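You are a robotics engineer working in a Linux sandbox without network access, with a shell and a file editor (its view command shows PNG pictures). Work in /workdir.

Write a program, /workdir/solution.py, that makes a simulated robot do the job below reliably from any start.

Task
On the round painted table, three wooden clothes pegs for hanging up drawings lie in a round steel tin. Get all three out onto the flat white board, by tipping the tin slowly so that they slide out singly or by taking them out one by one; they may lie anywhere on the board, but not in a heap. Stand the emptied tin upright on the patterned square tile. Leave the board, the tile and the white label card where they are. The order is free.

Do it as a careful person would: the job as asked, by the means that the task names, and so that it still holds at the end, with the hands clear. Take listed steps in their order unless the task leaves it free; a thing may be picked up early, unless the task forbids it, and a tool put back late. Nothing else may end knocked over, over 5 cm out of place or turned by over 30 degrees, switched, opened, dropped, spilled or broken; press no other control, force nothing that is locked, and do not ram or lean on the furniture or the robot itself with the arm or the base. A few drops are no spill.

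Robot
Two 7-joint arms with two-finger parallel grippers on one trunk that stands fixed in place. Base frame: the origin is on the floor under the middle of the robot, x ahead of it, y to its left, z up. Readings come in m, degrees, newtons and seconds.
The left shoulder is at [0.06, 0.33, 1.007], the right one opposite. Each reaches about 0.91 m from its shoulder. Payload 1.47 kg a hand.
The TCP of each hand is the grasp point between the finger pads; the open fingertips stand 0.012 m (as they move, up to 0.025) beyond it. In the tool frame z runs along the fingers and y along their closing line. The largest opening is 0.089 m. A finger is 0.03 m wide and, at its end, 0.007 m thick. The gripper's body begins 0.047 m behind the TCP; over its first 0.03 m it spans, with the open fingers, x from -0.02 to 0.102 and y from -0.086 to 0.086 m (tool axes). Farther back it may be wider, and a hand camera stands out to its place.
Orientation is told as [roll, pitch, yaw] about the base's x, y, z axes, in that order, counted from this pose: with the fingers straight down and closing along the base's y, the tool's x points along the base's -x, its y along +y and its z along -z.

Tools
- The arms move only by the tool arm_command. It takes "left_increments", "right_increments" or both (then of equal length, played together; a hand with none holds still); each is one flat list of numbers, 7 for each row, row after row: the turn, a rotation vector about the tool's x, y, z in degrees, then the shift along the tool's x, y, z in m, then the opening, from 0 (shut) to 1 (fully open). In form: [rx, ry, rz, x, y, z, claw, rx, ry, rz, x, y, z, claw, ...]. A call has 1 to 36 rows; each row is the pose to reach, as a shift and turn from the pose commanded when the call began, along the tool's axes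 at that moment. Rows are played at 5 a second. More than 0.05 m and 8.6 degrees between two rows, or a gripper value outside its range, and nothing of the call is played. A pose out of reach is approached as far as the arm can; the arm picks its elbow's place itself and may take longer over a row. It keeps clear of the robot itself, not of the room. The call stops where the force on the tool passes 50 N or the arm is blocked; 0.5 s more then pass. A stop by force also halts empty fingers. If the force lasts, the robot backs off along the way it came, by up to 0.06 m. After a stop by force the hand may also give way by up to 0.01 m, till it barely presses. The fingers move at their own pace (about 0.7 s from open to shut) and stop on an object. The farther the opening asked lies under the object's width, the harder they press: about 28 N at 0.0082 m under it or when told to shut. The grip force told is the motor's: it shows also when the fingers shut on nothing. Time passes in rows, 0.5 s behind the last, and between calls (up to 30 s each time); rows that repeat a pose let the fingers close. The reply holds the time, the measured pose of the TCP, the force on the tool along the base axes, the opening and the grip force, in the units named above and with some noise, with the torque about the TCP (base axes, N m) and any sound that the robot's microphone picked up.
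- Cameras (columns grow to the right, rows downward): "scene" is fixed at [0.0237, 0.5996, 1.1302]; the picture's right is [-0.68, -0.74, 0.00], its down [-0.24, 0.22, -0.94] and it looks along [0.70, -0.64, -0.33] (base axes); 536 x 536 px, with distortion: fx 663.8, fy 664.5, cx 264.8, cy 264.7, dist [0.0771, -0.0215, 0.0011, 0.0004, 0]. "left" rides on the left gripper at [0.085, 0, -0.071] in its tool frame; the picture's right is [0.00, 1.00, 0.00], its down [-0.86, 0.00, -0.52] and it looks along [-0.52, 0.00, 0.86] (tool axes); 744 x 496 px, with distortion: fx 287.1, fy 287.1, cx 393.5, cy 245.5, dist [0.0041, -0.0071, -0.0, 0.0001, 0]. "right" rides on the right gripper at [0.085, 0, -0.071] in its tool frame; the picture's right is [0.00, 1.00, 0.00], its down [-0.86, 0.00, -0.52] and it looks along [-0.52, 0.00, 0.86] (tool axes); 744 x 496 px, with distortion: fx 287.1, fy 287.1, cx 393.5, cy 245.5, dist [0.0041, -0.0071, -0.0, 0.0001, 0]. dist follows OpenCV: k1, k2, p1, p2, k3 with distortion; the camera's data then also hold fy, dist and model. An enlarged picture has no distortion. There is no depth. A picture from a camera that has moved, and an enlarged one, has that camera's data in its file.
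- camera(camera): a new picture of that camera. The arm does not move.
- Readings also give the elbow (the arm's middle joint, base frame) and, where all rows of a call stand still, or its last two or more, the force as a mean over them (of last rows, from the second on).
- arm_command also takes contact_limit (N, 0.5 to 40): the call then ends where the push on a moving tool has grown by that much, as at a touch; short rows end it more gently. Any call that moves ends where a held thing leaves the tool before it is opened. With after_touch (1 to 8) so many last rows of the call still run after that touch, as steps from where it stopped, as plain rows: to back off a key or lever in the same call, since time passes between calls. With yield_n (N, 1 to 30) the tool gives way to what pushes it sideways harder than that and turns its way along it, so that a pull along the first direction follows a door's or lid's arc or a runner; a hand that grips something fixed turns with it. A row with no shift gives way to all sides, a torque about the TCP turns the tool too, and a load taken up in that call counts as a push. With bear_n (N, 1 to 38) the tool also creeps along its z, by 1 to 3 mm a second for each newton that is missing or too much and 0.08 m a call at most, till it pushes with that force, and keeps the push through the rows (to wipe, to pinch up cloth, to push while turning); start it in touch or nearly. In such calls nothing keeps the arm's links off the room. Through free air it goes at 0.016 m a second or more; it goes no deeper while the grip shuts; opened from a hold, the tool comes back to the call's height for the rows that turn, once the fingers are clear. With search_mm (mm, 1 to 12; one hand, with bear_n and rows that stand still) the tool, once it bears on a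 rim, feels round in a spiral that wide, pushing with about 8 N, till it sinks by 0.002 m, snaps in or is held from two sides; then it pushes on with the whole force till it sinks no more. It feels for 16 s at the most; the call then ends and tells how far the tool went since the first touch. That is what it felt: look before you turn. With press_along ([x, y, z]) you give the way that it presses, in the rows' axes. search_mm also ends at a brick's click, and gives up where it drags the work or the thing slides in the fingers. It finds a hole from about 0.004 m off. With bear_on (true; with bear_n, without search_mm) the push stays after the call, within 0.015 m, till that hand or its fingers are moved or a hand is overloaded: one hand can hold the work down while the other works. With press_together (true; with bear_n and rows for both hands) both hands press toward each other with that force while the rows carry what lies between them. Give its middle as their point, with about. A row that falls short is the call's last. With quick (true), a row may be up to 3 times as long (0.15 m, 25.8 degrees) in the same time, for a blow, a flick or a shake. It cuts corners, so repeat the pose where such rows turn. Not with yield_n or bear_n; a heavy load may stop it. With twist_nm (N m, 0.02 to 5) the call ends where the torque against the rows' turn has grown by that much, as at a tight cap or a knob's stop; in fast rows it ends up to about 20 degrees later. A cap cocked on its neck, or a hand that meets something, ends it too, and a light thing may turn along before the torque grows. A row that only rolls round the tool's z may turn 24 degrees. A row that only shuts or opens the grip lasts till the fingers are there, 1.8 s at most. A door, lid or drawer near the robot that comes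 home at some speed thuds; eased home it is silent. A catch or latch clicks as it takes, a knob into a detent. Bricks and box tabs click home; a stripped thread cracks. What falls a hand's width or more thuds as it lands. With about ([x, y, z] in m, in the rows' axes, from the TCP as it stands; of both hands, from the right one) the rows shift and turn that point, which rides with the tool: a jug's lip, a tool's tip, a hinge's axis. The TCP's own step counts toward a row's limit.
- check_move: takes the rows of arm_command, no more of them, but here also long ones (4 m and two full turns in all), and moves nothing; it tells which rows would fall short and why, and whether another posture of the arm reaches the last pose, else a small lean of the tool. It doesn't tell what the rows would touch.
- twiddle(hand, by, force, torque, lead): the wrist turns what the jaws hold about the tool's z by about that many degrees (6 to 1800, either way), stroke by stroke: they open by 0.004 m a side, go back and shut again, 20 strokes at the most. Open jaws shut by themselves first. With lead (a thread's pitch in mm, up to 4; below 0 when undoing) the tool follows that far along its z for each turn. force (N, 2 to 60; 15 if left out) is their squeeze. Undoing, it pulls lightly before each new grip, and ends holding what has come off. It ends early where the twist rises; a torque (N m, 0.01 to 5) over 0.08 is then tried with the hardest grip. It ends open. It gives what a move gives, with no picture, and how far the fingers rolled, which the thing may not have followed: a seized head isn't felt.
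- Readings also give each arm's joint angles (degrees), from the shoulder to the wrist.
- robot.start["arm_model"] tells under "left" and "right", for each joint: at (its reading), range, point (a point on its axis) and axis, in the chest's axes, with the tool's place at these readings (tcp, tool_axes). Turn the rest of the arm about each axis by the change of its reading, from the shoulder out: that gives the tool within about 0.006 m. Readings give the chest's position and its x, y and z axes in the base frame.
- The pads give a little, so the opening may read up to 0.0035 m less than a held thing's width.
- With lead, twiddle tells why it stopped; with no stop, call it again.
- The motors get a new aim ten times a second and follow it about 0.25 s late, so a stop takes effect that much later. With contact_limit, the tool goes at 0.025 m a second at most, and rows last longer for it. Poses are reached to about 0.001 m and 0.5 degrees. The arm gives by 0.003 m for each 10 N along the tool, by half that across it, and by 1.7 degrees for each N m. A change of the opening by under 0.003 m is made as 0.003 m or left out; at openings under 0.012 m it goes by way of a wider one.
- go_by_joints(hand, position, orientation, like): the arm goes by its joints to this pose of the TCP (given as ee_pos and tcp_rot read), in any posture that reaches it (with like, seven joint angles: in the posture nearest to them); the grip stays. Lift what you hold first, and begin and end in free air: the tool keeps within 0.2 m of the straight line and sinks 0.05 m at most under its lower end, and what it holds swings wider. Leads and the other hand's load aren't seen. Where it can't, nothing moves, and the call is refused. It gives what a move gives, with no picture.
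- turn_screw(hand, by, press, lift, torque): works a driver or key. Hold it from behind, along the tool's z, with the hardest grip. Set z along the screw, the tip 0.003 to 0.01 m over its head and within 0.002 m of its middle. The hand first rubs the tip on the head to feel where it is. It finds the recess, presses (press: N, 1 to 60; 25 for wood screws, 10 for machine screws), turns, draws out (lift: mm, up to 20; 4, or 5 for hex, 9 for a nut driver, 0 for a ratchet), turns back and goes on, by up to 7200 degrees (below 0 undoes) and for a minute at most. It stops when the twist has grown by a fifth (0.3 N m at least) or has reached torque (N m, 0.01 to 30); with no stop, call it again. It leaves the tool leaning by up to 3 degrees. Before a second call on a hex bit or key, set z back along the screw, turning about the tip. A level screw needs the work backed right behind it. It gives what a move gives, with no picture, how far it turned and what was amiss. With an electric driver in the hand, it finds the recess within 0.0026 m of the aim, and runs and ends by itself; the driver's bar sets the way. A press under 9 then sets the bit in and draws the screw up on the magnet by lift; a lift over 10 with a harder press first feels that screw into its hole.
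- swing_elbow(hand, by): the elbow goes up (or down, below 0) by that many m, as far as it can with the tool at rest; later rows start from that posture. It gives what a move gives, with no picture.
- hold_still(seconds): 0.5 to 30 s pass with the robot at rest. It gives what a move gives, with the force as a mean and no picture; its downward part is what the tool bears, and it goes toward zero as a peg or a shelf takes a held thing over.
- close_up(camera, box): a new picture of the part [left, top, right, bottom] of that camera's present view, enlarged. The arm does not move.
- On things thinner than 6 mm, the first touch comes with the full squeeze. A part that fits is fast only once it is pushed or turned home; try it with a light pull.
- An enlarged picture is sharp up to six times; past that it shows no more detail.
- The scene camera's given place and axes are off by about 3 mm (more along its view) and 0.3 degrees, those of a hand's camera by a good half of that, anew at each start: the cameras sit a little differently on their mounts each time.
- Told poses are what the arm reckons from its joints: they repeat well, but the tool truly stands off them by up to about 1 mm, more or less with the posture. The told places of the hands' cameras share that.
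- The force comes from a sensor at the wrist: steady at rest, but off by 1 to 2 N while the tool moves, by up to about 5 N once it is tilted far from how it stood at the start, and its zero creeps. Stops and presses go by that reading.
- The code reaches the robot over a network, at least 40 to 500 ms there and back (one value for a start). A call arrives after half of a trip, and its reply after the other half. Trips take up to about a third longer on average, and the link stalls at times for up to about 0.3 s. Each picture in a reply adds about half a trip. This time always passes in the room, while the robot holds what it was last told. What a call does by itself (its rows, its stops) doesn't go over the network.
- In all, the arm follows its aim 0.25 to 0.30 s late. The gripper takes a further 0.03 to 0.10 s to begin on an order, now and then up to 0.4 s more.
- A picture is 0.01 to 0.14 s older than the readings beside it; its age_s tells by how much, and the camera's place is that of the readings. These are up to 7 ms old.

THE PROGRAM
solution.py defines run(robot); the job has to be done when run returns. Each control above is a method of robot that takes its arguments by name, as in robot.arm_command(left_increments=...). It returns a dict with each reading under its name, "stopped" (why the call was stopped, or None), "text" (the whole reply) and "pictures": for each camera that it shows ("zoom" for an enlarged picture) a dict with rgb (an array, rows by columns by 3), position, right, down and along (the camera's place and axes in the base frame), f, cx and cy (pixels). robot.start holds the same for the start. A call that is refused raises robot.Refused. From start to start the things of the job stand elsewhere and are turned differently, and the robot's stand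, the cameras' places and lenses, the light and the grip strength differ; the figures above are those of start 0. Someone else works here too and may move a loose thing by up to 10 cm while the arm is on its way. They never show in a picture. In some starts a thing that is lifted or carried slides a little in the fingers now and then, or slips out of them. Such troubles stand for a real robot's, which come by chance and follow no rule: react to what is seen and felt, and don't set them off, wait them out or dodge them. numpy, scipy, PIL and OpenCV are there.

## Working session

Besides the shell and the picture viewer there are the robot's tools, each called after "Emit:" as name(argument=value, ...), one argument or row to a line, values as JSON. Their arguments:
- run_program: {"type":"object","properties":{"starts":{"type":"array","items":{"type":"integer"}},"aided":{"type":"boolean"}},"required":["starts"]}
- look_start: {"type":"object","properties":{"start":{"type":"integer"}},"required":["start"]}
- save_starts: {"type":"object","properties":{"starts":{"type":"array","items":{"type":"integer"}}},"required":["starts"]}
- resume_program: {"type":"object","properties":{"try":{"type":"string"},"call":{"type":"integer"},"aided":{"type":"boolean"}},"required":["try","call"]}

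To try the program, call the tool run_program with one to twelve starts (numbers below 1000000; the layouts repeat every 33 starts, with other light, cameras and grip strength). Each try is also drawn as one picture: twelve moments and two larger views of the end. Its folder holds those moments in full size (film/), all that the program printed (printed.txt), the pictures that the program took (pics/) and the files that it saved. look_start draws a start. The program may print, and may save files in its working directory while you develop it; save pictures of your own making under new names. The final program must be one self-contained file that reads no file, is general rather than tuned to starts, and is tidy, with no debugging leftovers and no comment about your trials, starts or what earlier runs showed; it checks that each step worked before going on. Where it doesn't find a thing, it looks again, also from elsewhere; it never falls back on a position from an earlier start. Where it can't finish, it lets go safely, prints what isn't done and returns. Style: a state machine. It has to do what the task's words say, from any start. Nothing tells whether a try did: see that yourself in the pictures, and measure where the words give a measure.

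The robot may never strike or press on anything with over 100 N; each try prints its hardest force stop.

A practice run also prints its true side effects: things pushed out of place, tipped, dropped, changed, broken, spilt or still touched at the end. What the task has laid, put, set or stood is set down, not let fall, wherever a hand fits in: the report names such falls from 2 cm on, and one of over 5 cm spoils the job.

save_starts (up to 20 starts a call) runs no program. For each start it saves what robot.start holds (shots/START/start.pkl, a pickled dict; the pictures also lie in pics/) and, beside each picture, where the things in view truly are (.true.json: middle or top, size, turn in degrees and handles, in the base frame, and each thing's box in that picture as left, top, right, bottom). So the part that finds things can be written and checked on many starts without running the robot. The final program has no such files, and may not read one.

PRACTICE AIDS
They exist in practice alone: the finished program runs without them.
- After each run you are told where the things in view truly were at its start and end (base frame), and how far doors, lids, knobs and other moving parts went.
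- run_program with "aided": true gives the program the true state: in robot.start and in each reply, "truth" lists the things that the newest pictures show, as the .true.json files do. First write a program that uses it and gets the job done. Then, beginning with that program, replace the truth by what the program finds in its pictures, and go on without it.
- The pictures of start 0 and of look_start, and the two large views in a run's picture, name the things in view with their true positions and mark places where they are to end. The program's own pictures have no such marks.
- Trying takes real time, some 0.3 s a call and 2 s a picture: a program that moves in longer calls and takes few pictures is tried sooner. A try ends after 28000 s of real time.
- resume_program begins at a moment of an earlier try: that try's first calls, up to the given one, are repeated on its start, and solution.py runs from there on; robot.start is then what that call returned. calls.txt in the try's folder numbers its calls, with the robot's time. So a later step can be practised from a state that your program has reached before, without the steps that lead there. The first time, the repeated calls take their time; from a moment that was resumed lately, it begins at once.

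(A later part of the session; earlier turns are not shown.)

Emit:
run_program(
  starts=[4,12,14,25,29,5],
  aided=true,
)

```text
start 4: the program crashed; ended at 14 s after 7 calls; force stops 0; side effects: none; picture: runs/005_start4/film.png
truly, at the start (base frame, m): clothes peg middle [0.58, 0.15, 0.714], turned 180.0 degrees; primed panel middle [0.62, -0.04, 0.711], turned -180.0 degrees; clothes peg middle [0.58, 0.176, 0.714], turned -180.0 degrees; clothes peg middle [0.58, 0.124, 0.714], turned 180.0 degrees; ultrasonic bath middle [0.58, 0.15, 0.73], turned -180.0 degrees; painted tile middle [0.795, 0.166, 0.709], turned -144.0 degrees; decorated bottle middle [0.53, 0.57, 1.087], turned -140.0 degrees; seashell lamp base with its shade middle [0.685, 0.65, 1.167], turned -180.0 degrees
truly, at the end (base frame, m): clothes peg middle [0.58, 0.15, 0.714], turned 180.0 degrees; primed panel middle [0.62, -0.04, 0.711], turned -180.0 degrees; clothes peg middle [0.58, 0.176, 0.714], turned -180.0 degrees; clothes peg middle [0.58, 0.124, 0.714], turned 180.0 degrees; ultrasonic bath middle [0.58, 0.15, 0.73], turned -180.0 degrees; painted tile middle [0.795, 0.166, 0.709], turned -144.0 degrees; decorated bottle middle [0.53, 0.57, 1.087], turned -140.0 degrees
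6.0, -3.4, 4.2, 118.8, 0.3, 64.5, -149.9] F=[0.0, 0.0, 0.0] w=0.089 g=0.0 stop= []
VIEW 1 run 0.0 [('clo', [0.58, 0.15, 0.714], 180.0, 0), ('pri', [0.62, -0.04, 0.711], -180.0, 0), ('clo', [0.58, 0.176, 0.714], -180.0, 0), ('clo', [0.58, 0.124, 0.714], 180.0, 0), ('ult', [0.58, 0.15, 0.73], -180.0, 0), ('pai', [0.795, 0.166, 0.709], -144.0, 0)]
VIEW 2 run 0.0 [('clo', [0.58, 0.15, 0.714], 180.0, 0), ('pri', [0.62, -0.04, 0.711], -180.0, 0), ('clo', [0.58, 0.176, 0.714], -180.0, 0), ('clo', [0.58, 0.124, 0.714], 180.0, 0), ('ult', [0.58, 0.15, 0.73], -180.0, 0), ('pai', [0.795, 0.166, 0.709], -144.0, 0)]
LOG 1.9 l get_ready move tip=[0.5056, 0.3922, 1.0851] hpr=[180.1, 0.0, 0.0] q=[-79.7, 53.4, 117.0, 94.4, -48.9, 108.6, -149.1] F=[0.1, 0.3, 0.2] w=0.089 g=0.0 stop= []
LOG 3.7 r get_ready move tip=[0.4518, -0.1015, 1.0849] hpr=[180.0, -0.1, 0.0] q=[25.7, -4.3, 4.3, 98.1, 0.3, 86.1, -150.0] F=[0.3, 0.2, -0.4] w=0.089 g=0.0 stop= []
LOG 5.9 r take_over swing tip=[0.3171, -0.3296, 1.1173] hpr=[149.9, -0.1, 0.0] q=[2.8, -39.9, -1.5, 121.9, -1.0, 97.9, -148.5] F=[0.3, 0.4, -0.1] w=0.089 g=0.0 stop= []
LOG 8.6 l take_over swing tip=[0.4929, 0.1442, 1.1046] hpr=[-172.4, -0.2, 0.1] q=[-94.9, 0.3, 118.3, 90.2, -0.3, 89.8, -149.0] F=[-0.1, 0.1, 0.1] w=0.089 g=0.0 stop= []
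LOG 13.0 l take_over swing tip=[0.5505, 0.1181, 1.0781] hpr=[-23.3, 29.4, 0.1] q=[22.4, -13.2, 0.9, 120.2, 0.1, 43.6, 0.0] F=[0.7, 0.2, 0.3] w=0.089 g=0.1 stop= []
LOG 13.8 l survey move tip=[0.5506, 0.1181, 1.0783] hpr=[-23.3, 29.4, 0.1] q=[22.4, -13.2, 0.9, 120.2, 0.1, 43.6, 0.0] F=[0.5, 0.1, 0.2] w=0.089 g=0.0 stop= []
Traceback (most recent call last):
  File "solution.py", line 578, in run
    Job(robot).run()
    ~~~~~~~~~~~~~~^^
  File "solution.py", line 432, in run
    state = state()
  File "solution.py", line 467, in survey
    view = hand.look([220, 0, 570, 340])
  File "solution.py", line 286, in look
    self.note(self.robot.close_up(camera=self.side, box=box))
    ~~~~~~~~~^^^^^^^^^^^^^^^^^^^^^^^^^^^^^^^^^^^^^^^^^^^^^^^^
  File "solution.py", line 613, in _logged
    _note(self,reply)
    ~~~~~^^^^^^^^^^^^
  File "solution.py", line 215, in note
    tcp = np.array(reply[f"{self.side}_ee_pos"], float)
                   ~~~~~^^^^^^^^^^^^^^^^^^^^^^^
KeyError: 'left_ee_pos'

start 12: the program crashed; ended at 15 s after 7 calls; force stops 0; side effects: none; picture: runs/005_start12/film.png
truly, at the start (base frame, m): clothes peg middle [0.552, -0.339, 0.714], turned 135.0 degrees; primed panel middle [0.445, -0.502, 0.711], turned 135.0 degrees; clothes peg middle [0.57, -0.321, 0.714], turned 135.0 degrees; clothes peg middle [0.533, -0.358, 0.714], turned 135.0 degrees; ultrasonic bath middle [0.552, -0.339, 0.73], turned 135.0 degrees; painted tile middle [0.702, -0.515, 0.709], turned 100.0 degrees; exhibit label middle [0.651, -0.608, 0.724], turned 135.0 degrees; decorated bottle middle [0.813, -0.007, 1.087], turned 175.0 degrees
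truly, at the end (base frame, m): clothes peg middle [0.552, -0.339, 0.714], turned 135.0 degrees; primed panel middle [0.445, -0.502, 0.711], turned 135.0 degrees; clothes peg middle [0.57, -0.321, 0.714], turned 135.0 degrees; clothes peg middle [0.533, -0.358, 0.714], turned 135.0 degrees; ultrasonic bath middle [0.552, -0.339, 0.73], turned 135.0 degrees; painted tile middle [0.702, -0.515, 0.709], turned 100.0 degrees
truly, parts that move: near radiator valve turns from 0 (shut) to 180 (open) degrees: 0 at the start, 0 to 0 on the way, 0 at the end
.339, 0.714], 135.0, 0), ('pri', [0.445, -0.502, 0.711], 135.0, 0), ('clo', [0.57, -0.321, 0.714], 135.0, 0), ('clo', [0.533, -0.358, 0.714], 135.0, 0), ('ult', [0.552, -0.339, 0.73], 135.0, 0), ('pai', [0.702, -0.515, 0.709], 100.0, 0), ('exh', [0.651, -0.608, 0.724], 135.0, 0)]
VIEW 2 run 0.0 [('clo', [0.552, -0.339, 0.714], 135.0, 0), ('pri', [0.445, -0.502, 0.711], 135.0, 0), ('clo', [0.57, -0.321, 0.714], 135.0, 0), ('clo', [0.533, -0.358, 0.714], 135.0, 0), ('ult', [0.552, -0.339, 0.73], 135.0, 0), ('pai', [0.702, -0.515, 0.709], 100.0, 0), ('exh', [0.651, -0.608, 0.724], 135.0, 0)]
LOG 2.2 l get_ready move tip=[0.4623, -0.0228, 1.0849] hpr=[-180.0, 0.0, 0.1] q=[26.2, 13.4, 18.3, 77.2, -4.1, 90.0, -136.1] F=[0.3, 0.0, -0.2] w=0.0887 g=0.0 stop= []
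LOG 4.5 r get_ready move tip=[0.4254, -0.4869, 1.0853] hpr=[-180.0, -0.1, 0.1] q=[-73.5, -21.2, 40.1, 108.6, 13.5, 87.8, 144.2] F=[0.0, -0.4, 0.1] w=0.0887 g=0.0 stop= []
LOG 7.4 l take_over swing tip=[0.3158, 0.3297, 1.1167] hpr=[-136.3, 0.0, 0.0] q=[-1.1, -40.0, 0.7, 122.0, 0.4, 98.0, -136.8] F=[0.1, 0.0, 0.0] w=0.0887 g=0.2 stop= []
LOG 9.0 r take_over swing tip=[0.5119, -0.4622, 1.1045] hpr=[-160.7, -0.1, 0.1] q=[-56.2, -0.2, 39.8, 90.2, 0.1, 89.8, 144.3] F=[-0.3, -0.1, 0.1] w=0.0887 g=0.0 stop= []
LOG 12.9 r take_over swing tip=[0.4632, -0.448, 1.0819] hpr=[-16.4, 23.2, 0.1] q=[-16.3, -31.4, 0.0, 131.1, 0.1, 57.1, -0.1] F=[-0.5, 0.1, 0.1] w=0.0887 g=0.1 stop= []
LOG 14.0 r survey move tip=[0.4633, -0.4482, 1.0818] hpr=[-16.5, 23.1, 0.1] q=[-16.4, -31.3, 0.0, 131.0, 0.1, 57.2, 0.0] F=[-0.6, -0.1, 0.1] w=0.0887 g=0.0 stop= []
Traceback (most recent call last):
  File "solution.py", line 578, in run
    Job(robot).run()
    ~~~~~~~~~~~~~~^^
  File "solution.py", line 432, in run
    state = state()
  File "solution.py", line 467, in survey
    view = hand.look([220, 0, 570, 340])
  File "solution.py", line 286, in look
    self.note(self.robot.close_up(camera=self.side, box=box))
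    ~~~~~~~~~^^^^^^^^^^^^^^^^^^^^^^^^^^^^^^^^^^^^^^^^^^^^^^^^
  File "solution.py", line 613, in _logged
    _note(self,reply)
    ~~~~~^^^^^^^^^^^^
  File "solution.py", line 215, in note
    tcp = np.array(reply[f"{self.side}_ee_pos"], float)
                   ~~~~~^^^^^^^^^^^^^^^^^^^^^^^
KeyError: 'right_ee_pos'

start 14: the program crashed; ended at 14 s after 7 calls; force stops 0; side effects: none; picture: runs/005_start14/film.png
truly, at the start (base frame, m): clothes peg middle [0.608, 0.072, 0.714], turned -5.0 degrees; primed panel middle [0.62, -0.14, 0.711], turned 180.0 degrees; clothes peg middle [0.606, 0.046, 0.714], turned -5.0 degrees; clothes peg middle [0.61, 0.098, 0.714], turned -5.0 degrees; ultrasonic bath middle [0.608, 0.072, 0.73], turned -5.0 degrees; painted tile middle [0.798, 0.127, 0.709], turned -180.0 degrees; decorated bottle middle [0.53, 0.47, 1.087], turned -140.0 degrees; exhibit label middle [0.84, -0.07, 0.724], turned 180.0 degrees
truly, at the end (base frame, m): clothes peg middle [0.608, 0.072, 0.714], turned -5.0 degrees; primed panel middle [0.62, -0.14, 0.711], turned 180.0 degrees; clothes peg middle [0.606, 0.046, 0.714], turned -5.0 degrees; clothes peg middle [0.61, 0.098, 0.714], turned -5.0 degrees; ultrasonic bath middle [0.608, 0.072, 0.73], turned -5.0 degrees; painted tile middle [0.798, 0.127, 0.709], turned -180.0 degrees; decorated bottle middle [0.53, 0.47, 1.087], turned -140.0 degrees
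 0.0 [('clo', [0.608, 0.072, 0.714], -5.0, 0), ('pri', [0.62, -0.14, 0.711], 180.0, 0), ('clo', [0.606, 0.046, 0.714], -5.0, 0), ('clo', [0.61, 0.098, 0.714], -5.0, 0), ('ult', [0.608, 0.072, 0.73], -5.0, 0), ('pai', [0.798, 0.127, 0.709], -180.0, 0), ('exh', [0.84, -0.07, 0.724], 180.0, 0)]
VIEW 2 run 0.0 [('clo', [0.608, 0.072, 0.714], -5.0, 0), ('pri', [0.62, -0.14, 0.711], 180.0, 0), ('clo', [0.606, 0.046, 0.714], -5.0, 0), ('clo', [0.61, 0.098, 0.714], -5.0, 0), ('ult', [0.608, 0.072, 0.73], -5.0, 0), ('pai', [0.798, 0.127, 0.709], -180.0, 0), ('exh', [0.84, -0.07, 0.724], 180.0, 0)]
LOG 2.0 l get_ready move tip=[0.4904, 0.2112, 1.0852] hpr=[-180.0, -0.1, -0.3] q=[105.0, -27.9, -69.2, 98.1, -26.2, 92.4, -142.9] F=[0.6, 0.4, -0.4] w=0.0888 g=0.1 stop= []
LOG 4.2 r get_ready move tip=[0.4839, -0.1234, 1.0849] hpr=[180.1, -0.2, 0.1] q=[21.2, -0.8, 4.8, 94.2, -0.1, 86.4, -154.1] F=[0.1, 0.7, 0.2] w=0.0888 g=0.0 stop= []
LOG 6.0 r take_over swing tip=[0.3159, -0.3305, 1.1169] hpr=[154.3, -0.2, -0.3] q=[2.7, -40.4, -1.7, 122.3, -0.9, 97.7, -153.1] F=[0.1, 0.2, 0.2] w=0.0888 g=0.1 stop= []
LOG 7.7 l take_over swing tip=[0.4656, 0.0904, 1.1048] hpr=[-173.4, 0.0, 0.0] q=[98.5, -0.1, -67.9, 90.0, -0.1, 90.0, -142.7] F=[0.0, 0.5, 0.3] w=0.0888 g=0.1 stop= []
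LOG 11.6 l take_over swing tip=[0.5587, 0.0344, 1.0785] hpr=[-30.5, 29.4, -0.1] q=[34.1, -4.5, -3.3, 111.3, -0.3, 43.9, 0.3] F=[-0.2, -1.4, 0.6] w=0.0888 g=0.1 stop= []
LOG 12.7 l survey move tip=[0.5587, 0.0343, 1.0786] hpr=[-30.6, 29.4, -0.1] q=[34.1, -4.5, -3.4, 111.2, -0.3, 43.9, 0.2] F=[0.1, -1.3, 0.8] w=0.0888 g=0.1 stop= []
Traceback (most recent call last):
  File "solution.py", line 578, in run
    Job(robot).run()
    ~~~~~~~~~~~~~~^^
  File "solution.py", line 432, in run
    state = state()
  File "solution.py", line 467, in survey
    view = hand.look([220, 0, 570, 340])
  File "solution.py", line 286, in look
    self.note(self.robot.close_up(camera=self.side, box=box))
    ~~~~~~~~~^^^^^^^^^^^^^^^^^^^^^^^^^^^^^^^^^^^^^^^^^^^^^^^^
  File "solution.py", line 613, in _logged
    _note(self,reply)
    ~~~~~^^^^^^^^^^^^
  File "solution.py", line 215, in note
    tcp = np.array(reply[f"{self.side}_ee_pos"], float)
                   ~~~~~^^^^^^^^^^^^^^^^^^^^^^^
KeyError: 'left_ee_pos'

start 25: the program crashed; ended at 12 s after 7 calls; force stops 0; side effects: none; picture: runs/005_start25/film.png
truly, at the start (base frame, m): clothes peg middle [0.4, 0.511, 0.714], turned 36.0 degrees; primed panel middle [0.573, 0.375, 0.711], turned -135.0 degrees; clothes peg middle [0.415, 0.49, 0.714], turned 36.0 degrees; clothes peg middle [0.385, 0.532, 0.714], turned 36.0 degrees; ultrasonic bath middle [0.4, 0.511, 0.73], turned 36.0 degrees; painted tile middle [0.542, 0.636, 0.709], turned 2.0 degrees; exhibit label middle [0.679, 0.58, 0.724], turned -135.0 degrees
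truly, at the end (base frame, m): clothes peg middle [0.4, 0.511, 0.714], turned 36.0 degrees; primed panel middle [0.573, 0.375, 0.711], turned -135.0 degrees; clothes peg middle [0.415, 0.49, 0.714], turned 36.0 degrees; clothes peg middle [0.385, 0.532, 0.714], turned 36.0 degrees; ultrasonic bath middle [0.4, 0.511, 0.73], turned 36.0 degrees; painted tile middle [0.542, 0.636, 0.709], turned 2.0 degrees
top= []
VIEW 1 run 0.0 [('clo', [0.4, 0.511, 0.714], 36.0, 0), ('pri', [0.573, 0.375, 0.711], -135.0, 0), ('clo', [0.415, 0.49, 0.714], 36.0, 0), ('clo', [0.385, 0.532, 0.714], 36.0, 0), ('ult', [0.4, 0.511, 0.73], 36.0, 0), ('pai', [0.542, 0.636, 0.709], 2.0, 0), ('exh', [0.679, 0.58, 0.724], -135.0, 0)]
VIEW 2 run 0.0 [('clo', [0.4, 0.511, 0.714], 36.0, 0), ('pri', [0.573, 0.375, 0.711], -135.0, 0), ('clo', [0.415, 0.49, 0.714], 36.0, 0), ('clo', [0.385, 0.532, 0.714], 36.0, 0), ('ult', [0.4, 0.511, 0.73], 36.0, 0), ('pai', [0.542, 0.636, 0.709], 2.0, 0), ('exh', [0.679, 0.58, 0.724], -135.0, 0)]
LOG 1.4 l get_ready move tip=[0.4434, 0.4623, 1.085] hpr=[180.1, -0.1, 0.0] q=[-58.5, -16.7, 32.9, 107.4, 9.0, 86.7, 152.8] F=[0.2, 0.1, -0.3] w=0.0887 g=0.2 stop= []
LOG 3.0 r get_ready move tip=[0.4595, 0.0547, 1.0849] hpr=[180.0, 0.0, -0.1] q=[39.7, 17.6, 5.5, 70.9, -1.6, 91.5, -135.1] F=[-0.1, 0.2, -0.3] w=0.0887 g=0.0 stop= []
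LOG 5.4 r take_over swing tip=[0.3162, -0.3302, 1.1168] hpr=[135.2, 0.0, -0.1] q=[1.5, -40.1, -0.9, 122.1, -0.5, 98.0, -134.5] F=[0.0, 0.0, 0.3] w=0.0887 g=0.1 stop= []
LOG 6.7 l take_over swing tip=[0.5076, 0.4777, 1.1047] hpr=[171.2, 0.0, 0.0] q=[-56.1, 0.1, 37.9, 90.0, -0.1, 90.0, 153.0] F=[0.2, -0.3, -0.1] w=0.0887 g=0.0 stop= []
LOG 10.7 l take_over swing tip=[0.4565, 0.4612, 1.0829] hpr=[18.2, 22.2, 0.0] q=[-18.8, -31.1, 0.4, 130.3, 0.3, 58.6, -0.3] F=[0.2, -0.1, -0.1] w=0.0887 g=0.0 stop= []
LOG 11.8 l survey move tip=[0.4567, 0.4612, 1.0829] hpr=[18.3, 22.2, 0.0] q=[-18.8, -31.0, 0.4, 130.2, 0.3, 58.6, -0.2] F=[0.1, 0.0, 0.1] w=0.0887 g=0.1 stop= []
Traceback (most recent call last):
  File "solution.py", line 578, in run
    Job(robot).run()
    ~~~~~~~~~~~~~~^^
  File "solution.py", line 432, in run
    state = state()
  File "solution.py", line 467, in survey
    view = hand.look([220, 0, 570, 340])
  File "solution.py", line 286, in look
    self.note(self.robot.close_up(camera=self.side, box=box))
    ~~~~~~~~~^^^^^^^^^^^^^^^^^^^^^^^^^^^^^^^^^^^^^^^^^^^^^^^^
  File "solution.py", line 613, in _logged
    _note(self,reply)
    ~~~~~^^^^^^^^^^^^
  File "solution.py", line 215, in note
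    tcp = np.array(reply[f"{self.side}_ee_pos"], float)
                   ~~~~~^^^^^^^^^^^^^^^^^^^^^^^
KeyError: 'left_ee_pos'

start 29: the program crashed; ended at 12 s after 8 calls; force stops 0; side effects: none; picture: runs/005_start29/film.png
truly, at the start (base frame, m): clothes peg middle [0.69, 0.136, 0.714], turned -7.0 degrees; primed panel middle [0.67, -0.09, 0.711], turned 180.0 degrees; clothes peg middle [0.687, 0.11, 0.714], turned -7.0 degrees; clothes peg middle [0.693, 0.162, 0.714], turned -7.0 degrees; ultrasonic bath middle [0.69, 0.136, 0.73], turned -7.0 degrees; painted tile middle [0.861, 0.069, 0.709], turned -136.0 degrees; decorated bottle middle [0.58, 0.52, 1.087], turned -140.0 degrees
truly, at the end (base frame, m): clothes peg middle [0.69, 0.136, 0.714], turned -7.0 degrees; primed panel middle [0.67, -0.09, 0.711], turned 180.0 degrees; clothes peg middle [0.687, 0.11, 0.714], turned -7.0 degrees; clothes peg middle [0.693, 0.162, 0.714], turned -7.0 degrees; ultrasonic bath middle [0.69, 0.136, 0.73], turned -7.0 degrees; painted tile middle [0.861, 0.069, 0.709], turned -136.0 degrees; decorated bottle middle [0.58, 0.52, 1.087], turned -140.0 degrees
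180.0, 0), ('clo', [0.687, 0.11, 0.714], -7.0, 0), ('clo', [0.693, 0.162, 0.714], -7.0, 0), ('ult', [0.69, 0.136, 0.73], -7.0, 0), ('pai', [0.861, 0.069, 0.709], -136.0, 0)]
VIEW 2 run 0.0 [('clo', [0.69, 0.136, 0.714], -7.0, 0), ('pri', [0.67, -0.09, 0.711], 180.0, 0), ('clo', [0.687, 0.11, 0.714], -7.0, 0), ('clo', [0.693, 0.162, 0.714], -7.0, 0), ('ult', [0.69, 0.136, 0.73], -7.0, 0), ('pai', [0.861, 0.069, 0.709], -136.0, 0)]
LOG 1.2 l get_ready move tip=[0.4379, 0.3, 1.0845] hpr=[-180.0, 0.1, 0.1] q=[58.6, -26.7, -40.8, 111.4, -17.0, 89.5, -158.9] F=[0.1, 0.0, -0.5] w=0.0889 g=0.0 stop= []
LOG 2.8 r get_ready move tip=[0.4458, -0.1222, 1.0851] hpr=[180.0, 0.0, -0.1] q=[39.6, -7.4, -10.3, 101.3, -1.3, 85.9, -150.6] F=[0.2, -0.1, 0.0] w=0.0889 g=0.1 stop= []
LOG 4.5 r take_over swing tip=[0.3159, -0.3305, 1.117] hpr=[150.4, 0.2, -0.3] q=[2.7, -40.1, -1.8, 122.0, -0.8, 98.1, -149.2] F=[0.1, -0.2, 0.2] w=0.0889 g=0.0 stop= []
LOG 5.8 l take_over swing tip=[0.4859, 0.1273, 1.1039] hpr=[-184.1, 0.1, -0.1] q=[66.1, 0.3, -40.7, 89.9, 0.1, 90.1, -158.8] F=[-0.2, 0.0, -0.1] w=0.0889 g=0.1 stop= []
LOG 9.7 l take_over swing tip=[0.6032, 0.0733, 1.079] hpr=[-25.3, 29.4, 0.1] q=[59.5, -0.6, -34.0, 106.7, -0.8, 44.4, 0.6] F=[0.1, -0.5, -1.5] w=0.0889 g=0.1 stop= []
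LOG 10.5 l survey move tip=[0.603, 0.0732, 1.0791] hpr=[-25.3, 29.4, 0.2] q=[59.5, -0.6, -34.0, 106.7, -0.8, 44.4, 0.5] F=[0.3, -0.3, -1.4] w=0.0889 g=0.0 stop= []
LOG 11.9 l survey swing tip=[0.6031, 0.0732, 1.079] hpr=[-25.3, 29.4, 0.2] q=[59.5, -0.6, -34.0, 106.7, -0.8, 44.4, 0.5] F=[0.2, -0.3, -1.5] w=0.0889 g=0.0 stop= []
Traceback (most recent call last):
  File "solution.py", line 578, in run
    Job(robot).run()
    ~~~~~~~~~~~~~~^^
  File "solution.py", line 432, in run
    state = state()
  File "solution.py", line 467, in survey
    view = hand.look([220, 0, 570, 340])
  File "solution.py", line 286, in look
    self.note(self.robot.close_up(camera=self.side, box=box))
    ~~~~~~~~~^^^^^^^^^^^^^^^^^^^^^^^^^^^^^^^^^^^^^^^^^^^^^^^^
  File "solution.py", line 613, in _logged
    _note(self,reply)
    ~~~~~^^^^^^^^^^^^
  File "solution.py", line 215, in note
    tcp = np.array(reply[f"{self.side}_ee_pos"], float)
                   ~~~~~^^^^^^^^^^^^^^^^^^^^^^^
KeyError: 'left_ee_pos'

start 5: the program crashed; ended at 12 s after 7 calls; force stops 0; side effects: none; picture: runs/005_start5/film.png
truly, at the start (base frame, m): clothes peg middle [0.549, 0.113, 0.714], turned 0.0 degrees; primed panel middle [0.57, -0.14, 0.711], turned -180.0 degrees; clothes peg middle [0.549, 0.087, 0.714], turned 0.0 degrees; clothes peg middle [0.549, 0.139, 0.714], turned 0.0 degrees; ultrasonic bath middle [0.549, 0.113, 0.73], turned 0.0 degrees; painted tile middle [0.703, 0.006, 0.709], turned 3.0 degrees; decorated bottle middle [0.48, 0.47, 1.087], turned -140.0 degrees
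truly, at the end (base frame, m): clothes peg middle [0.549, 0.113, 0.714], turned 0.0 degrees; primed panel middle [0.57, -0.14, 0.711], turned -180.0 degrees; clothes peg middle [0.549, 0.087, 0.714], turned 0.0 degrees; clothes peg middle [0.549, 0.139, 0.714], turned 0.0 degrees; ultrasonic bath middle [0.549, 0.113, 0.73], turned 0.0 degrees; painted tile middle [0.703, 0.006, 0.709], turned 3.0 degrees; decorated bottle middle [0.48, 0.47, 1.087], turned -140.0 degrees
-25.3, 115.1, -4.5, 73.9, -148.8] F=[0.0, 0.0, 0.0] w=0.0888 g=0.0 stop= []
VIEW 1 run 0.0 [('clo', [0.549, 0.113, 0.714], 0.0, 0), ('pri', [0.57, -0.14, 0.711], -180.0, 0), ('clo', [0.549, 0.087, 0.714], 0.0, 0), ('clo', [0.549, 0.139, 0.714], 0.0, 0), ('ult', [0.549, 0.113, 0.73], 0.0, 0), ('pai', [0.703, 0.006, 0.709], 3.0, 0)]
VIEW 2 run 0.0 [('clo', [0.549, 0.113, 0.714], 0.0, 0), ('pri', [0.57, -0.14, 0.711], -180.0, 0), ('clo', [0.549, 0.087, 0.714], 0.0, 0), ('clo', [0.549, 0.139, 0.714], 0.0, 0), ('ult', [0.549, 0.113, 0.73], 0.0, 0), ('pai', [0.703, 0.006, 0.709], 3.0, 0)]
LOG 1.3 l get_ready move tip=[0.4216, 0.1913, 1.0848] hpr=[-180.0, 0.0, 0.1] q=[89.9, -31.9, -49.8, 109.5, -23.8, 92.1, -136.2] F=[0.2, 0.0, 0.0] w=0.0888 g=0.1 stop= []
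LOG 2.9 r get_ready move tip=[0.4442, -0.1302, 1.0854] hpr=[180.1, -0.1, 0.0] q=[54.5, -9.3, -24.3, 102.3, -3.9, 86.0, -149.3] F=[0.2, -0.2, 0.2] w=0.0888 g=0.0 stop= []
LOG 4.9 r take_over swing tip=[0.3162, -0.3297, 1.1167] hpr=[149.1, -0.2, -0.1] q=[2.4, -40.3, -1.3, 122.2, -0.8, 97.8, -147.8] F=[-0.1, 0.1, -0.2] w=0.0888 g=0.1 stop= []
LOG 6.5 l take_over swing tip=[0.4568, 0.0758, 1.1047] hpr=[-169.0, -0.1, -0.2] q=[80.5, 0.2, -47.8, 89.8, -0.1, 90.2, -136.3] F=[0.0, -0.1, 0.1] w=0.0888 g=0.0 stop= []
LOG 10.1 l take_over swing tip=[0.5122, 0.0388, 1.0786] hpr=[-32.8, 29.4, -0.1] q=[33.3, -12.6, -0.5, 119.5, 0.0, 43.7, 0.0] F=[-0.1, 0.1, -0.2] w=0.0888 g=0.0 stop= []
LOG 11.0 l survey move tip=[0.5122, 0.039, 1.0784] hpr=[-32.9, 29.4, 0.0] q=[33.3, -12.6, -0.5, 119.5, 0.0, 43.7, -0.1] F=[-0.4, -0.2, -0.1] w=0.0888 g=0.1 stop= []
Traceback (most recent call last):
  File "solution.py", line 578, in run
    Job(robot).run()
    ~~~~~~~~~~~~~~^^
  File "solution.py", line 432, in run
    state = state()
  File "solution.py", line 467, in survey
    view = hand.look([220, 0, 570, 340])
  File "solution.py", line 286, in look
    self.note(self.robot.close_up(camera=self.side, box=box))
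    ~~~~~~~~~^^^^^^^^^^^^^^^^^^^^^^^^^^^^^^^^^^^^^^^^^^^^^^^^
  File "solution.py", line 613, in _logged
    _note(self,reply)
    ~~~~~^^^^^^^^^^^^
  File "solution.py", line 215, in note
    tcp = np.array(reply[f"{self.side}_ee_pos"], float)
                   ~~~~~^^^^^^^^^^^^^^^^^^^^^^^
KeyError: 'left_ee_pos'
```

```bash
cd /workdir; ls -la . src dev; cat src/10_head.py src/20_hand.py
```

```text
.:
total 60
drwxr-xr-x  8 agent agent  4096 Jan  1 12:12 .
drwxr-xr-x 22 root  root   4096 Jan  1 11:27 ..
drwxr-xr-x  2 agent agent  4096 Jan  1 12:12 dev
drwxr-xr-x  2 agent agent  4096 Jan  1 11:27 pics
drwxr-xr-x 10 agent agent  4096 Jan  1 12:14 runs
drwxr-xr-x 35 agent agent  4096 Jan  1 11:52 shots
-rw-r--r--  1 agent agent 27271 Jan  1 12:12 solution.py
drwxr-xr-x  2 agent agent  4096 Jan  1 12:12 src
drwxr-xr-x  3 agent agent  4096 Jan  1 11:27 start0

dev:
total 44
drwxr-xr-x 2 agent agent 4096 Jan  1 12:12 .
drwxr-xr-x 8 agent agent 4096 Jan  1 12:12 ..
-rw-r--r-- 1 agent agent 1484 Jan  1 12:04 base.py
-rw-r--r-- 1 agent agent 2654 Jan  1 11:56 common.py
-rw-r--r-- 1 agent agent 3991 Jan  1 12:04 exp2.py
-rw-r--r-- 1 agent agent 1290 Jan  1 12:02 kin.py
-rw-r--r-- 1 agent agent  778 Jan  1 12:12 log_shim.py
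-rw-r--r-- 1 agent agent  763 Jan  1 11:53 mont.py
-rw-r--r-- 1 agent agent 1276 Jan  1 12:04 room.py
-rw-r--r-- 1 agent agent  550 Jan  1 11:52 summ.py
-rw-r--r-- 1 agent agent 1631 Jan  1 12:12 truth_shim.py

src:
total 40
drwxr-xr-x 2 agent agent 4096 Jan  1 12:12 .
drwxr-xr-x 8 agent agent 4096 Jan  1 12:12 ..
-rw-r--r-- 1 agent agent 4619 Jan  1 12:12 10_head.py
-rw-r--r-- 1 agent agent 7092 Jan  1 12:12 20_hand.py
-rw-r--r-- 1 agent agent 6006 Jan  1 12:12 40_plan.py
-rw-r--r-- 1 agent agent 7145 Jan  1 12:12 50_job.py
"""Take three clothes pegs out of a tin, lay them on a board, stand the tin on a tile.

One hand does the work. It surveys the table from above, picks the next job from what it
sees, looks again from close by before each grip and each set-down, and returns to the
survey after every job, so that whatever slipped or was moved is found and done again.
Lengths are in metres, angles in degrees, places in the base frame.
"""
from dataclasses import dataclass, replace
from itertools import product

import cv2
import numpy as np
from scipy import fft, ndimage, optimize
from scipy.spatial.transform import Rotation

# The things of the job.
TABLE_TOP, TABLE_RADIUS = 0.705, 0.243
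BOARD_SIZE = (0.200, 0.150, 0.012)
TILE_SIZE = (0.080, 0.080, 0.008)
PEG_SIZE = (0.072, 0.012, 0.010)
PEG_COUNT = 3
TIN_HEIGHT, TIN_FLOOR, TIN_WALL = 0.050, 0.004, 0.003
TIN_RIM_RADIUS, TIN_FLOOR_RADIUS = 0.0685, 0.056
TIN_FLARE = 8.5

# The hand.
FULL_OPENING = 0.089
TIP_AHEAD = 0.026
FINGER_WIDTH = 0.030
FINGER_PROFILE = ((0.0, 0.007), (0.010, 0.007), (0.022, 0.011), (0.034, 0.013),
                  (0.046, 0.019), (0.058, 0.032))
CAMERA_IN_TOOL = np.array([0.085, 0.0, -0.071])
TOOL_AT_ZERO = np.diag([-1.0, 1.0, -1.0])
TOOL_AHEAD = np.diag([1.0, -1.0, -1.0])
ROW_TIME, MOST_ROWS, ROW_TURN = 0.2, 36, 8.0
UP = np.array([0.0, 0.0, 1.0])


# ---------------------------------------------------------------- geometry

def unit(angle):
    return np.array([np.cos(np.radians(angle)), np.sin(np.radians(angle))])


def bearing(vector):
    return float(np.degrees(np.arctan2(vector[1], vector[0])))


def nearest_turn(angle, to, period=360.0):
    """The angle, changed by whole periods to lie nearest to another."""
    return to + (angle - to + period / 2) % period - period / 2


def distance(a, b):
    return float(np.hypot(a[0] - b[0], a[1] - b[1]))


@dataclass(eq=False)
class Block:
    """A flat box lying on a level surface: the board, the tile or a peg."""
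    centre: np.ndarray
    yaw: float
    size: tuple
    foot: float = TABLE_TOP

    @property
    def top(self):
        return self.foot + self.size[2]

    @property
    def frame(self):
        return np.array([unit(self.yaw), unit(self.yaw + 90)])

    def outline(self, per_side=8):
        corners = np.array([[1, 1], [-1, 1], [-1, -1], [1, -1], [1, 1]]) * self.size[:2] / 2
        sides = [np.linspace(a, b, per_side, endpoint=False) for a, b in zip(corners, corners[1:])]
        return self.centre + np.concatenate(sides) @ self.frame

    def gap(self, points):
        """How far points lie outside the outline, seen from above; negative inside."""
        local = (np.asarray(points)[..., :2] - self.centre) @ self.frame.T
        over = np.abs(local) - np.array(self.size[:2]) / 2
        return np.linalg.norm(np.maximum(over, 0), axis=-1) + np.minimum(over.max(axis=-1), 0)


@dataclass(eq=False)
class Tin:
    centre: np.ndarray
    foot: float = TABLE_TOP

    @property
    def top(self):
        return self.foot + TIN_HEIGHT

    @property
    def floor(self):
        return self.foot + TIN_FLOOR

    def radius(self, height):
        """The radius of the middle of the wall at a height."""
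        return TIN_RIM_RADIUS - (self.top - height) * np.tan(np.radians(TIN_FLARE))

    def holds(self, point):
        return distance(point, self.centre) < TIN_FLOOR_RADIUS


@dataclass(eq=False)
class Pose:
    """The place of the shut fingertips and the attitude of the hand.

    The camera's side of the hand points along heading. Pitch leans the fingers that way,
    roll leans them to the left of it.
    """
    tip: np.ndarray
    heading: float
    pitch: float = 0.0
    roll: float = 0.0

    @property
    def axes(self):
        lean = Rotation.from_euler("XY", [self.roll, self.pitch], degrees=True).as_matrix()
        return Rotation.from_euler("z", self.heading, degrees=True).as_matrix() @ TOOL_AHEAD @ lean

    @property
    def tcp(self):
        return self.tip - TIP_AHEAD * self.axes[:, 2]

    @classmethod
    def of_tool(cls, tcp, axes, heading_near):
        turn, roll, pitch = Rotation.from_matrix(TOOL_AHEAD @ axes).as_euler("ZXY", degrees=True)
        return cls(tcp + TIP_AHEAD * axes[:, 2], nearest_turn(-turn, heading_near), pitch, roll)

    def at_height(self, height):
        return replace(self, tip=np.array([*self.tip[:2], height]))

    def shifted(self, shift):
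        return replace(self, tip=self.tip + np.pad(shift, (0, 3 - len(shift))))

    def toward(self, other, share):
        ends = zip(vars(self).values(), vars(other).values())
        return Pose(*(a + share * (b - a) for a, b in ends))


# ---------------------------------------------------------------- arm and hand

class Setback(Exception):
    """A step did not work out; the hand gets clear and the table is surveyed anew."""


class Arm:
    """The kinematics of one arm, for choosing postures with the elbow held high."""
    LEAST_BEND, JOINT_MARGIN = 47.0, 8.0

    def __init__(self, start, side):
        model = start["arm_model"][side]
        chest, origin = np.array(start["chest axes"]).T, np.array(start["chest position"])
        self.rest = np.array(model["at"])
        self.limits = np.array(model["range"])
        self.points = np.array(model["point"]) @ chest.T + origin
        self.hinges = np.array(model["axis"]) @ chest.T
        self.hinges /= np.linalg.norm(self.hinges, axis=1, keepdims=True)
        self.tcp = chest @ model["tcp"] + origin
        self.tool = Rotation.from_matrix(chest @ np.array(model["tool_axes"]).T).as_matrix()
        self.shoulder = self.points[0, :2]
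        self.swing_sign = np.sign(self.hinges[0, 2])
        self.inward = -np.sign(self.shoulder[1])

    def azimuth(self, point):
        return bearing(point[:2] - self.shoulder)

    def forward(self, joints):
        """The TCP, the tool's axes, and a point on and the axis of each joint."""
        turns = Rotation.from_rotvec(self.hinges * (joints - self.rest)[:, None], degrees=True)
        axes, shift, points, hinges = np.eye(3), np.zeros(3), [], []
        for turn, point, hinge in zip(turns.as_matrix(), self.points, self.hinges):
            points.append(axes @ point + shift)
            hinges.append(axes @ hinge)
            shift, axes = shift + axes @ (point - turn @ point), axes @ turn
        return axes @ self.tcp + shift, axes @ self.tool, np.array(points), np.array(hinges)

    def posture(self, pose):
        """Joint angles with the elbow straight up, or None if the pose is not in easy reach."""
        azimuth, goal, goal_axes = self.azimuth(pose.tip), pose.tcp, pose.axes
        joints = np.array([azimuth, 30, 0, 100, 0, 50, azimuth - pose.heading], float)
        joints[[0, 6]] *= self.swing_sign
        free = [0, 1, 3, 4, 5, 6]
        for _ in range(40):
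            tcp, axes, points, hinges = self.forward(joints)
            miss = np.r_[goal - tcp, 0.3 * Rotation.from_matrix(goal_axes @ axes.T).as_rotvec()]
            if np.linalg.norm(miss) < 3e-4:
                margin = np.minimum(joints - self.limits[:, 0], self.limits[:, 1] - joints).min()
                easy = margin > self.JOINT_MARGIN and joints[3] > self.LEAST_BEND
                return joints if easy else None
            jacobian = np.c_[np.cross(hinges, tcp - points), 0.3 * hinges][free].T
            step = np.degrees(jacobian.T @ np.linalg.solve(jacobian @ jacobian.T + 1e-4 * np.eye(6), miss))
            joints[free] += step * min(1.0, 20 / np.abs(step).max())
        return None

    def reaches(self, *poses):
        return all(self.posture(pose) is not None for pose in poses)


class Hand:
    """Moves one hand and keeps its latest readings."""

    def __init__(self, robot, side):
        self.robot, self.side = robot, side
        self.arm = Arm(robot.start, side)
        self.claw = 1.0
        self.note(robot.start)
        self.aim = self.pose

    def note(self, reply):
        self.reply = reply
        tcp = np.array(reply[f"{self.side}_ee_pos"], float)
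        turn = Rotation.from_euler("xyz", reply[f"{self.side}_tcp_rot"], degrees=True)
        self.pose = Pose.of_tool(tcp, turn.as_matrix() @ TOOL_AT_ZERO, self.arm.azimuth(tcp))
        self.joints = np.array(reply[f"{self.side}_joint angles"], float)
        self.opening = float(reply[f"{self.side}_gripper_width"])

    def play(self, poses, **options):
        """Go through poses, one a row; tells why the robot stopped, or None."""
        for first in range(0, len(poses), MOST_ROWS):
            part = poses[first:first + MOST_ROWS]
            tcp, axes, rows = self.aim.tcp, self.aim.axes, []
            for pose in part:
                turn = Rotation.from_matrix(axes.T @ pose.axes).as_rotvec(degrees=True)
                rows += [*turn, *(axes.T @ (pose.tcp - tcp)), self.claw]
            self.note(self.robot.arm_command(**{f"{self.side}_increments": list(map(float, rows))}, **options))
            stopped = self.reply["stopped"]
            if not stopped and np.linalg.norm(self.pose.tip - part[-1].tip) > 0.008:
                stopped = "the arm fell short"
            self.aim = self.pose if stopped else part[-1]
            if stopped:
                return stopped
        return None

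    def move(self, goal, speed=0.18, opening=None):
        """Ease through free air to a pose."""
        if opening is not None:
            self.claw = opening / FULL_OPENING
        start = self.aim
        turn = abs(goal.heading - start.heading) + abs(goal.pitch - start.pitch) + abs(goal.roll - start.roll)
        way = np.linalg.norm(goal.tip - start.tip)
        count = int(np.ceil(1.5 * max(way / (speed * ROW_TIME), turn / ROW_TURN, 0.5)))
        shares = np.arange(1, count + 1) / count
        stopped = self.play([start.toward(goal, s * s * (3 - 2 * s)) for s in shares])
        if stopped:
            raise Setback(stopped)

    def lower(self, height, slow_from, push):
        """Sink straight down, slowly from a height on; tells whether the hand touched."""
        start = self.aim.tip[2]
        slow_from = min(slow_from, start)
        heights = np.r_[np.arange(start - 0.005, slow_from, -0.005), np.arange(slow_from, height, -0.0015), height]
        return bool(self.play([self.aim.at_height(h) for h in heights], contact_limit=push))

    def fingers(self, opening):
        self.claw = opening / FULL_OPENING
        self.play([self.aim])

    def swing(self, joints):
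        """Go through free air to a posture, joint by joint."""
        tcp, axes, _, _ = self.arm.forward(np.array(joints, float))
        angles = Rotation.from_matrix(axes @ TOOL_AT_ZERO).as_euler("xyz", degrees=True)
        try:
            self.note(self.robot.go_by_joints(hand=self.side, position=tcp.tolist(), orientation=angles.tolist(),
                                              like=list(map(float, joints))))
        except self.robot.Refused as refusal:
            raise Setback(str(refusal)) from None
        if self.reply["stopped"]:
            self.aim = self.pose
            raise Setback(self.reply["stopped"])
        self.aim = Pose.of_tool(tcp, axes, self.pose.heading)

    def load(self):
        """The weight that hangs on the tool, up to the sensor's zero."""
        self.note(self.robot.hold_still(seconds=0.5))
        return -self.reply[f"{self.side}_mean force"][2]

    def look(self, box=None):
        """A picture of the hand's camera, enlarged to a box if one is given."""
        if box is None:
            self.note(self.robot.camera(camera=self.side))
            return View(self.reply["pictures"][self.side], self)
        self.note(self.robot.close_up(camera=self.side, box=box))
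        return View(self.reply["pictures"]["zoom"], self)
```

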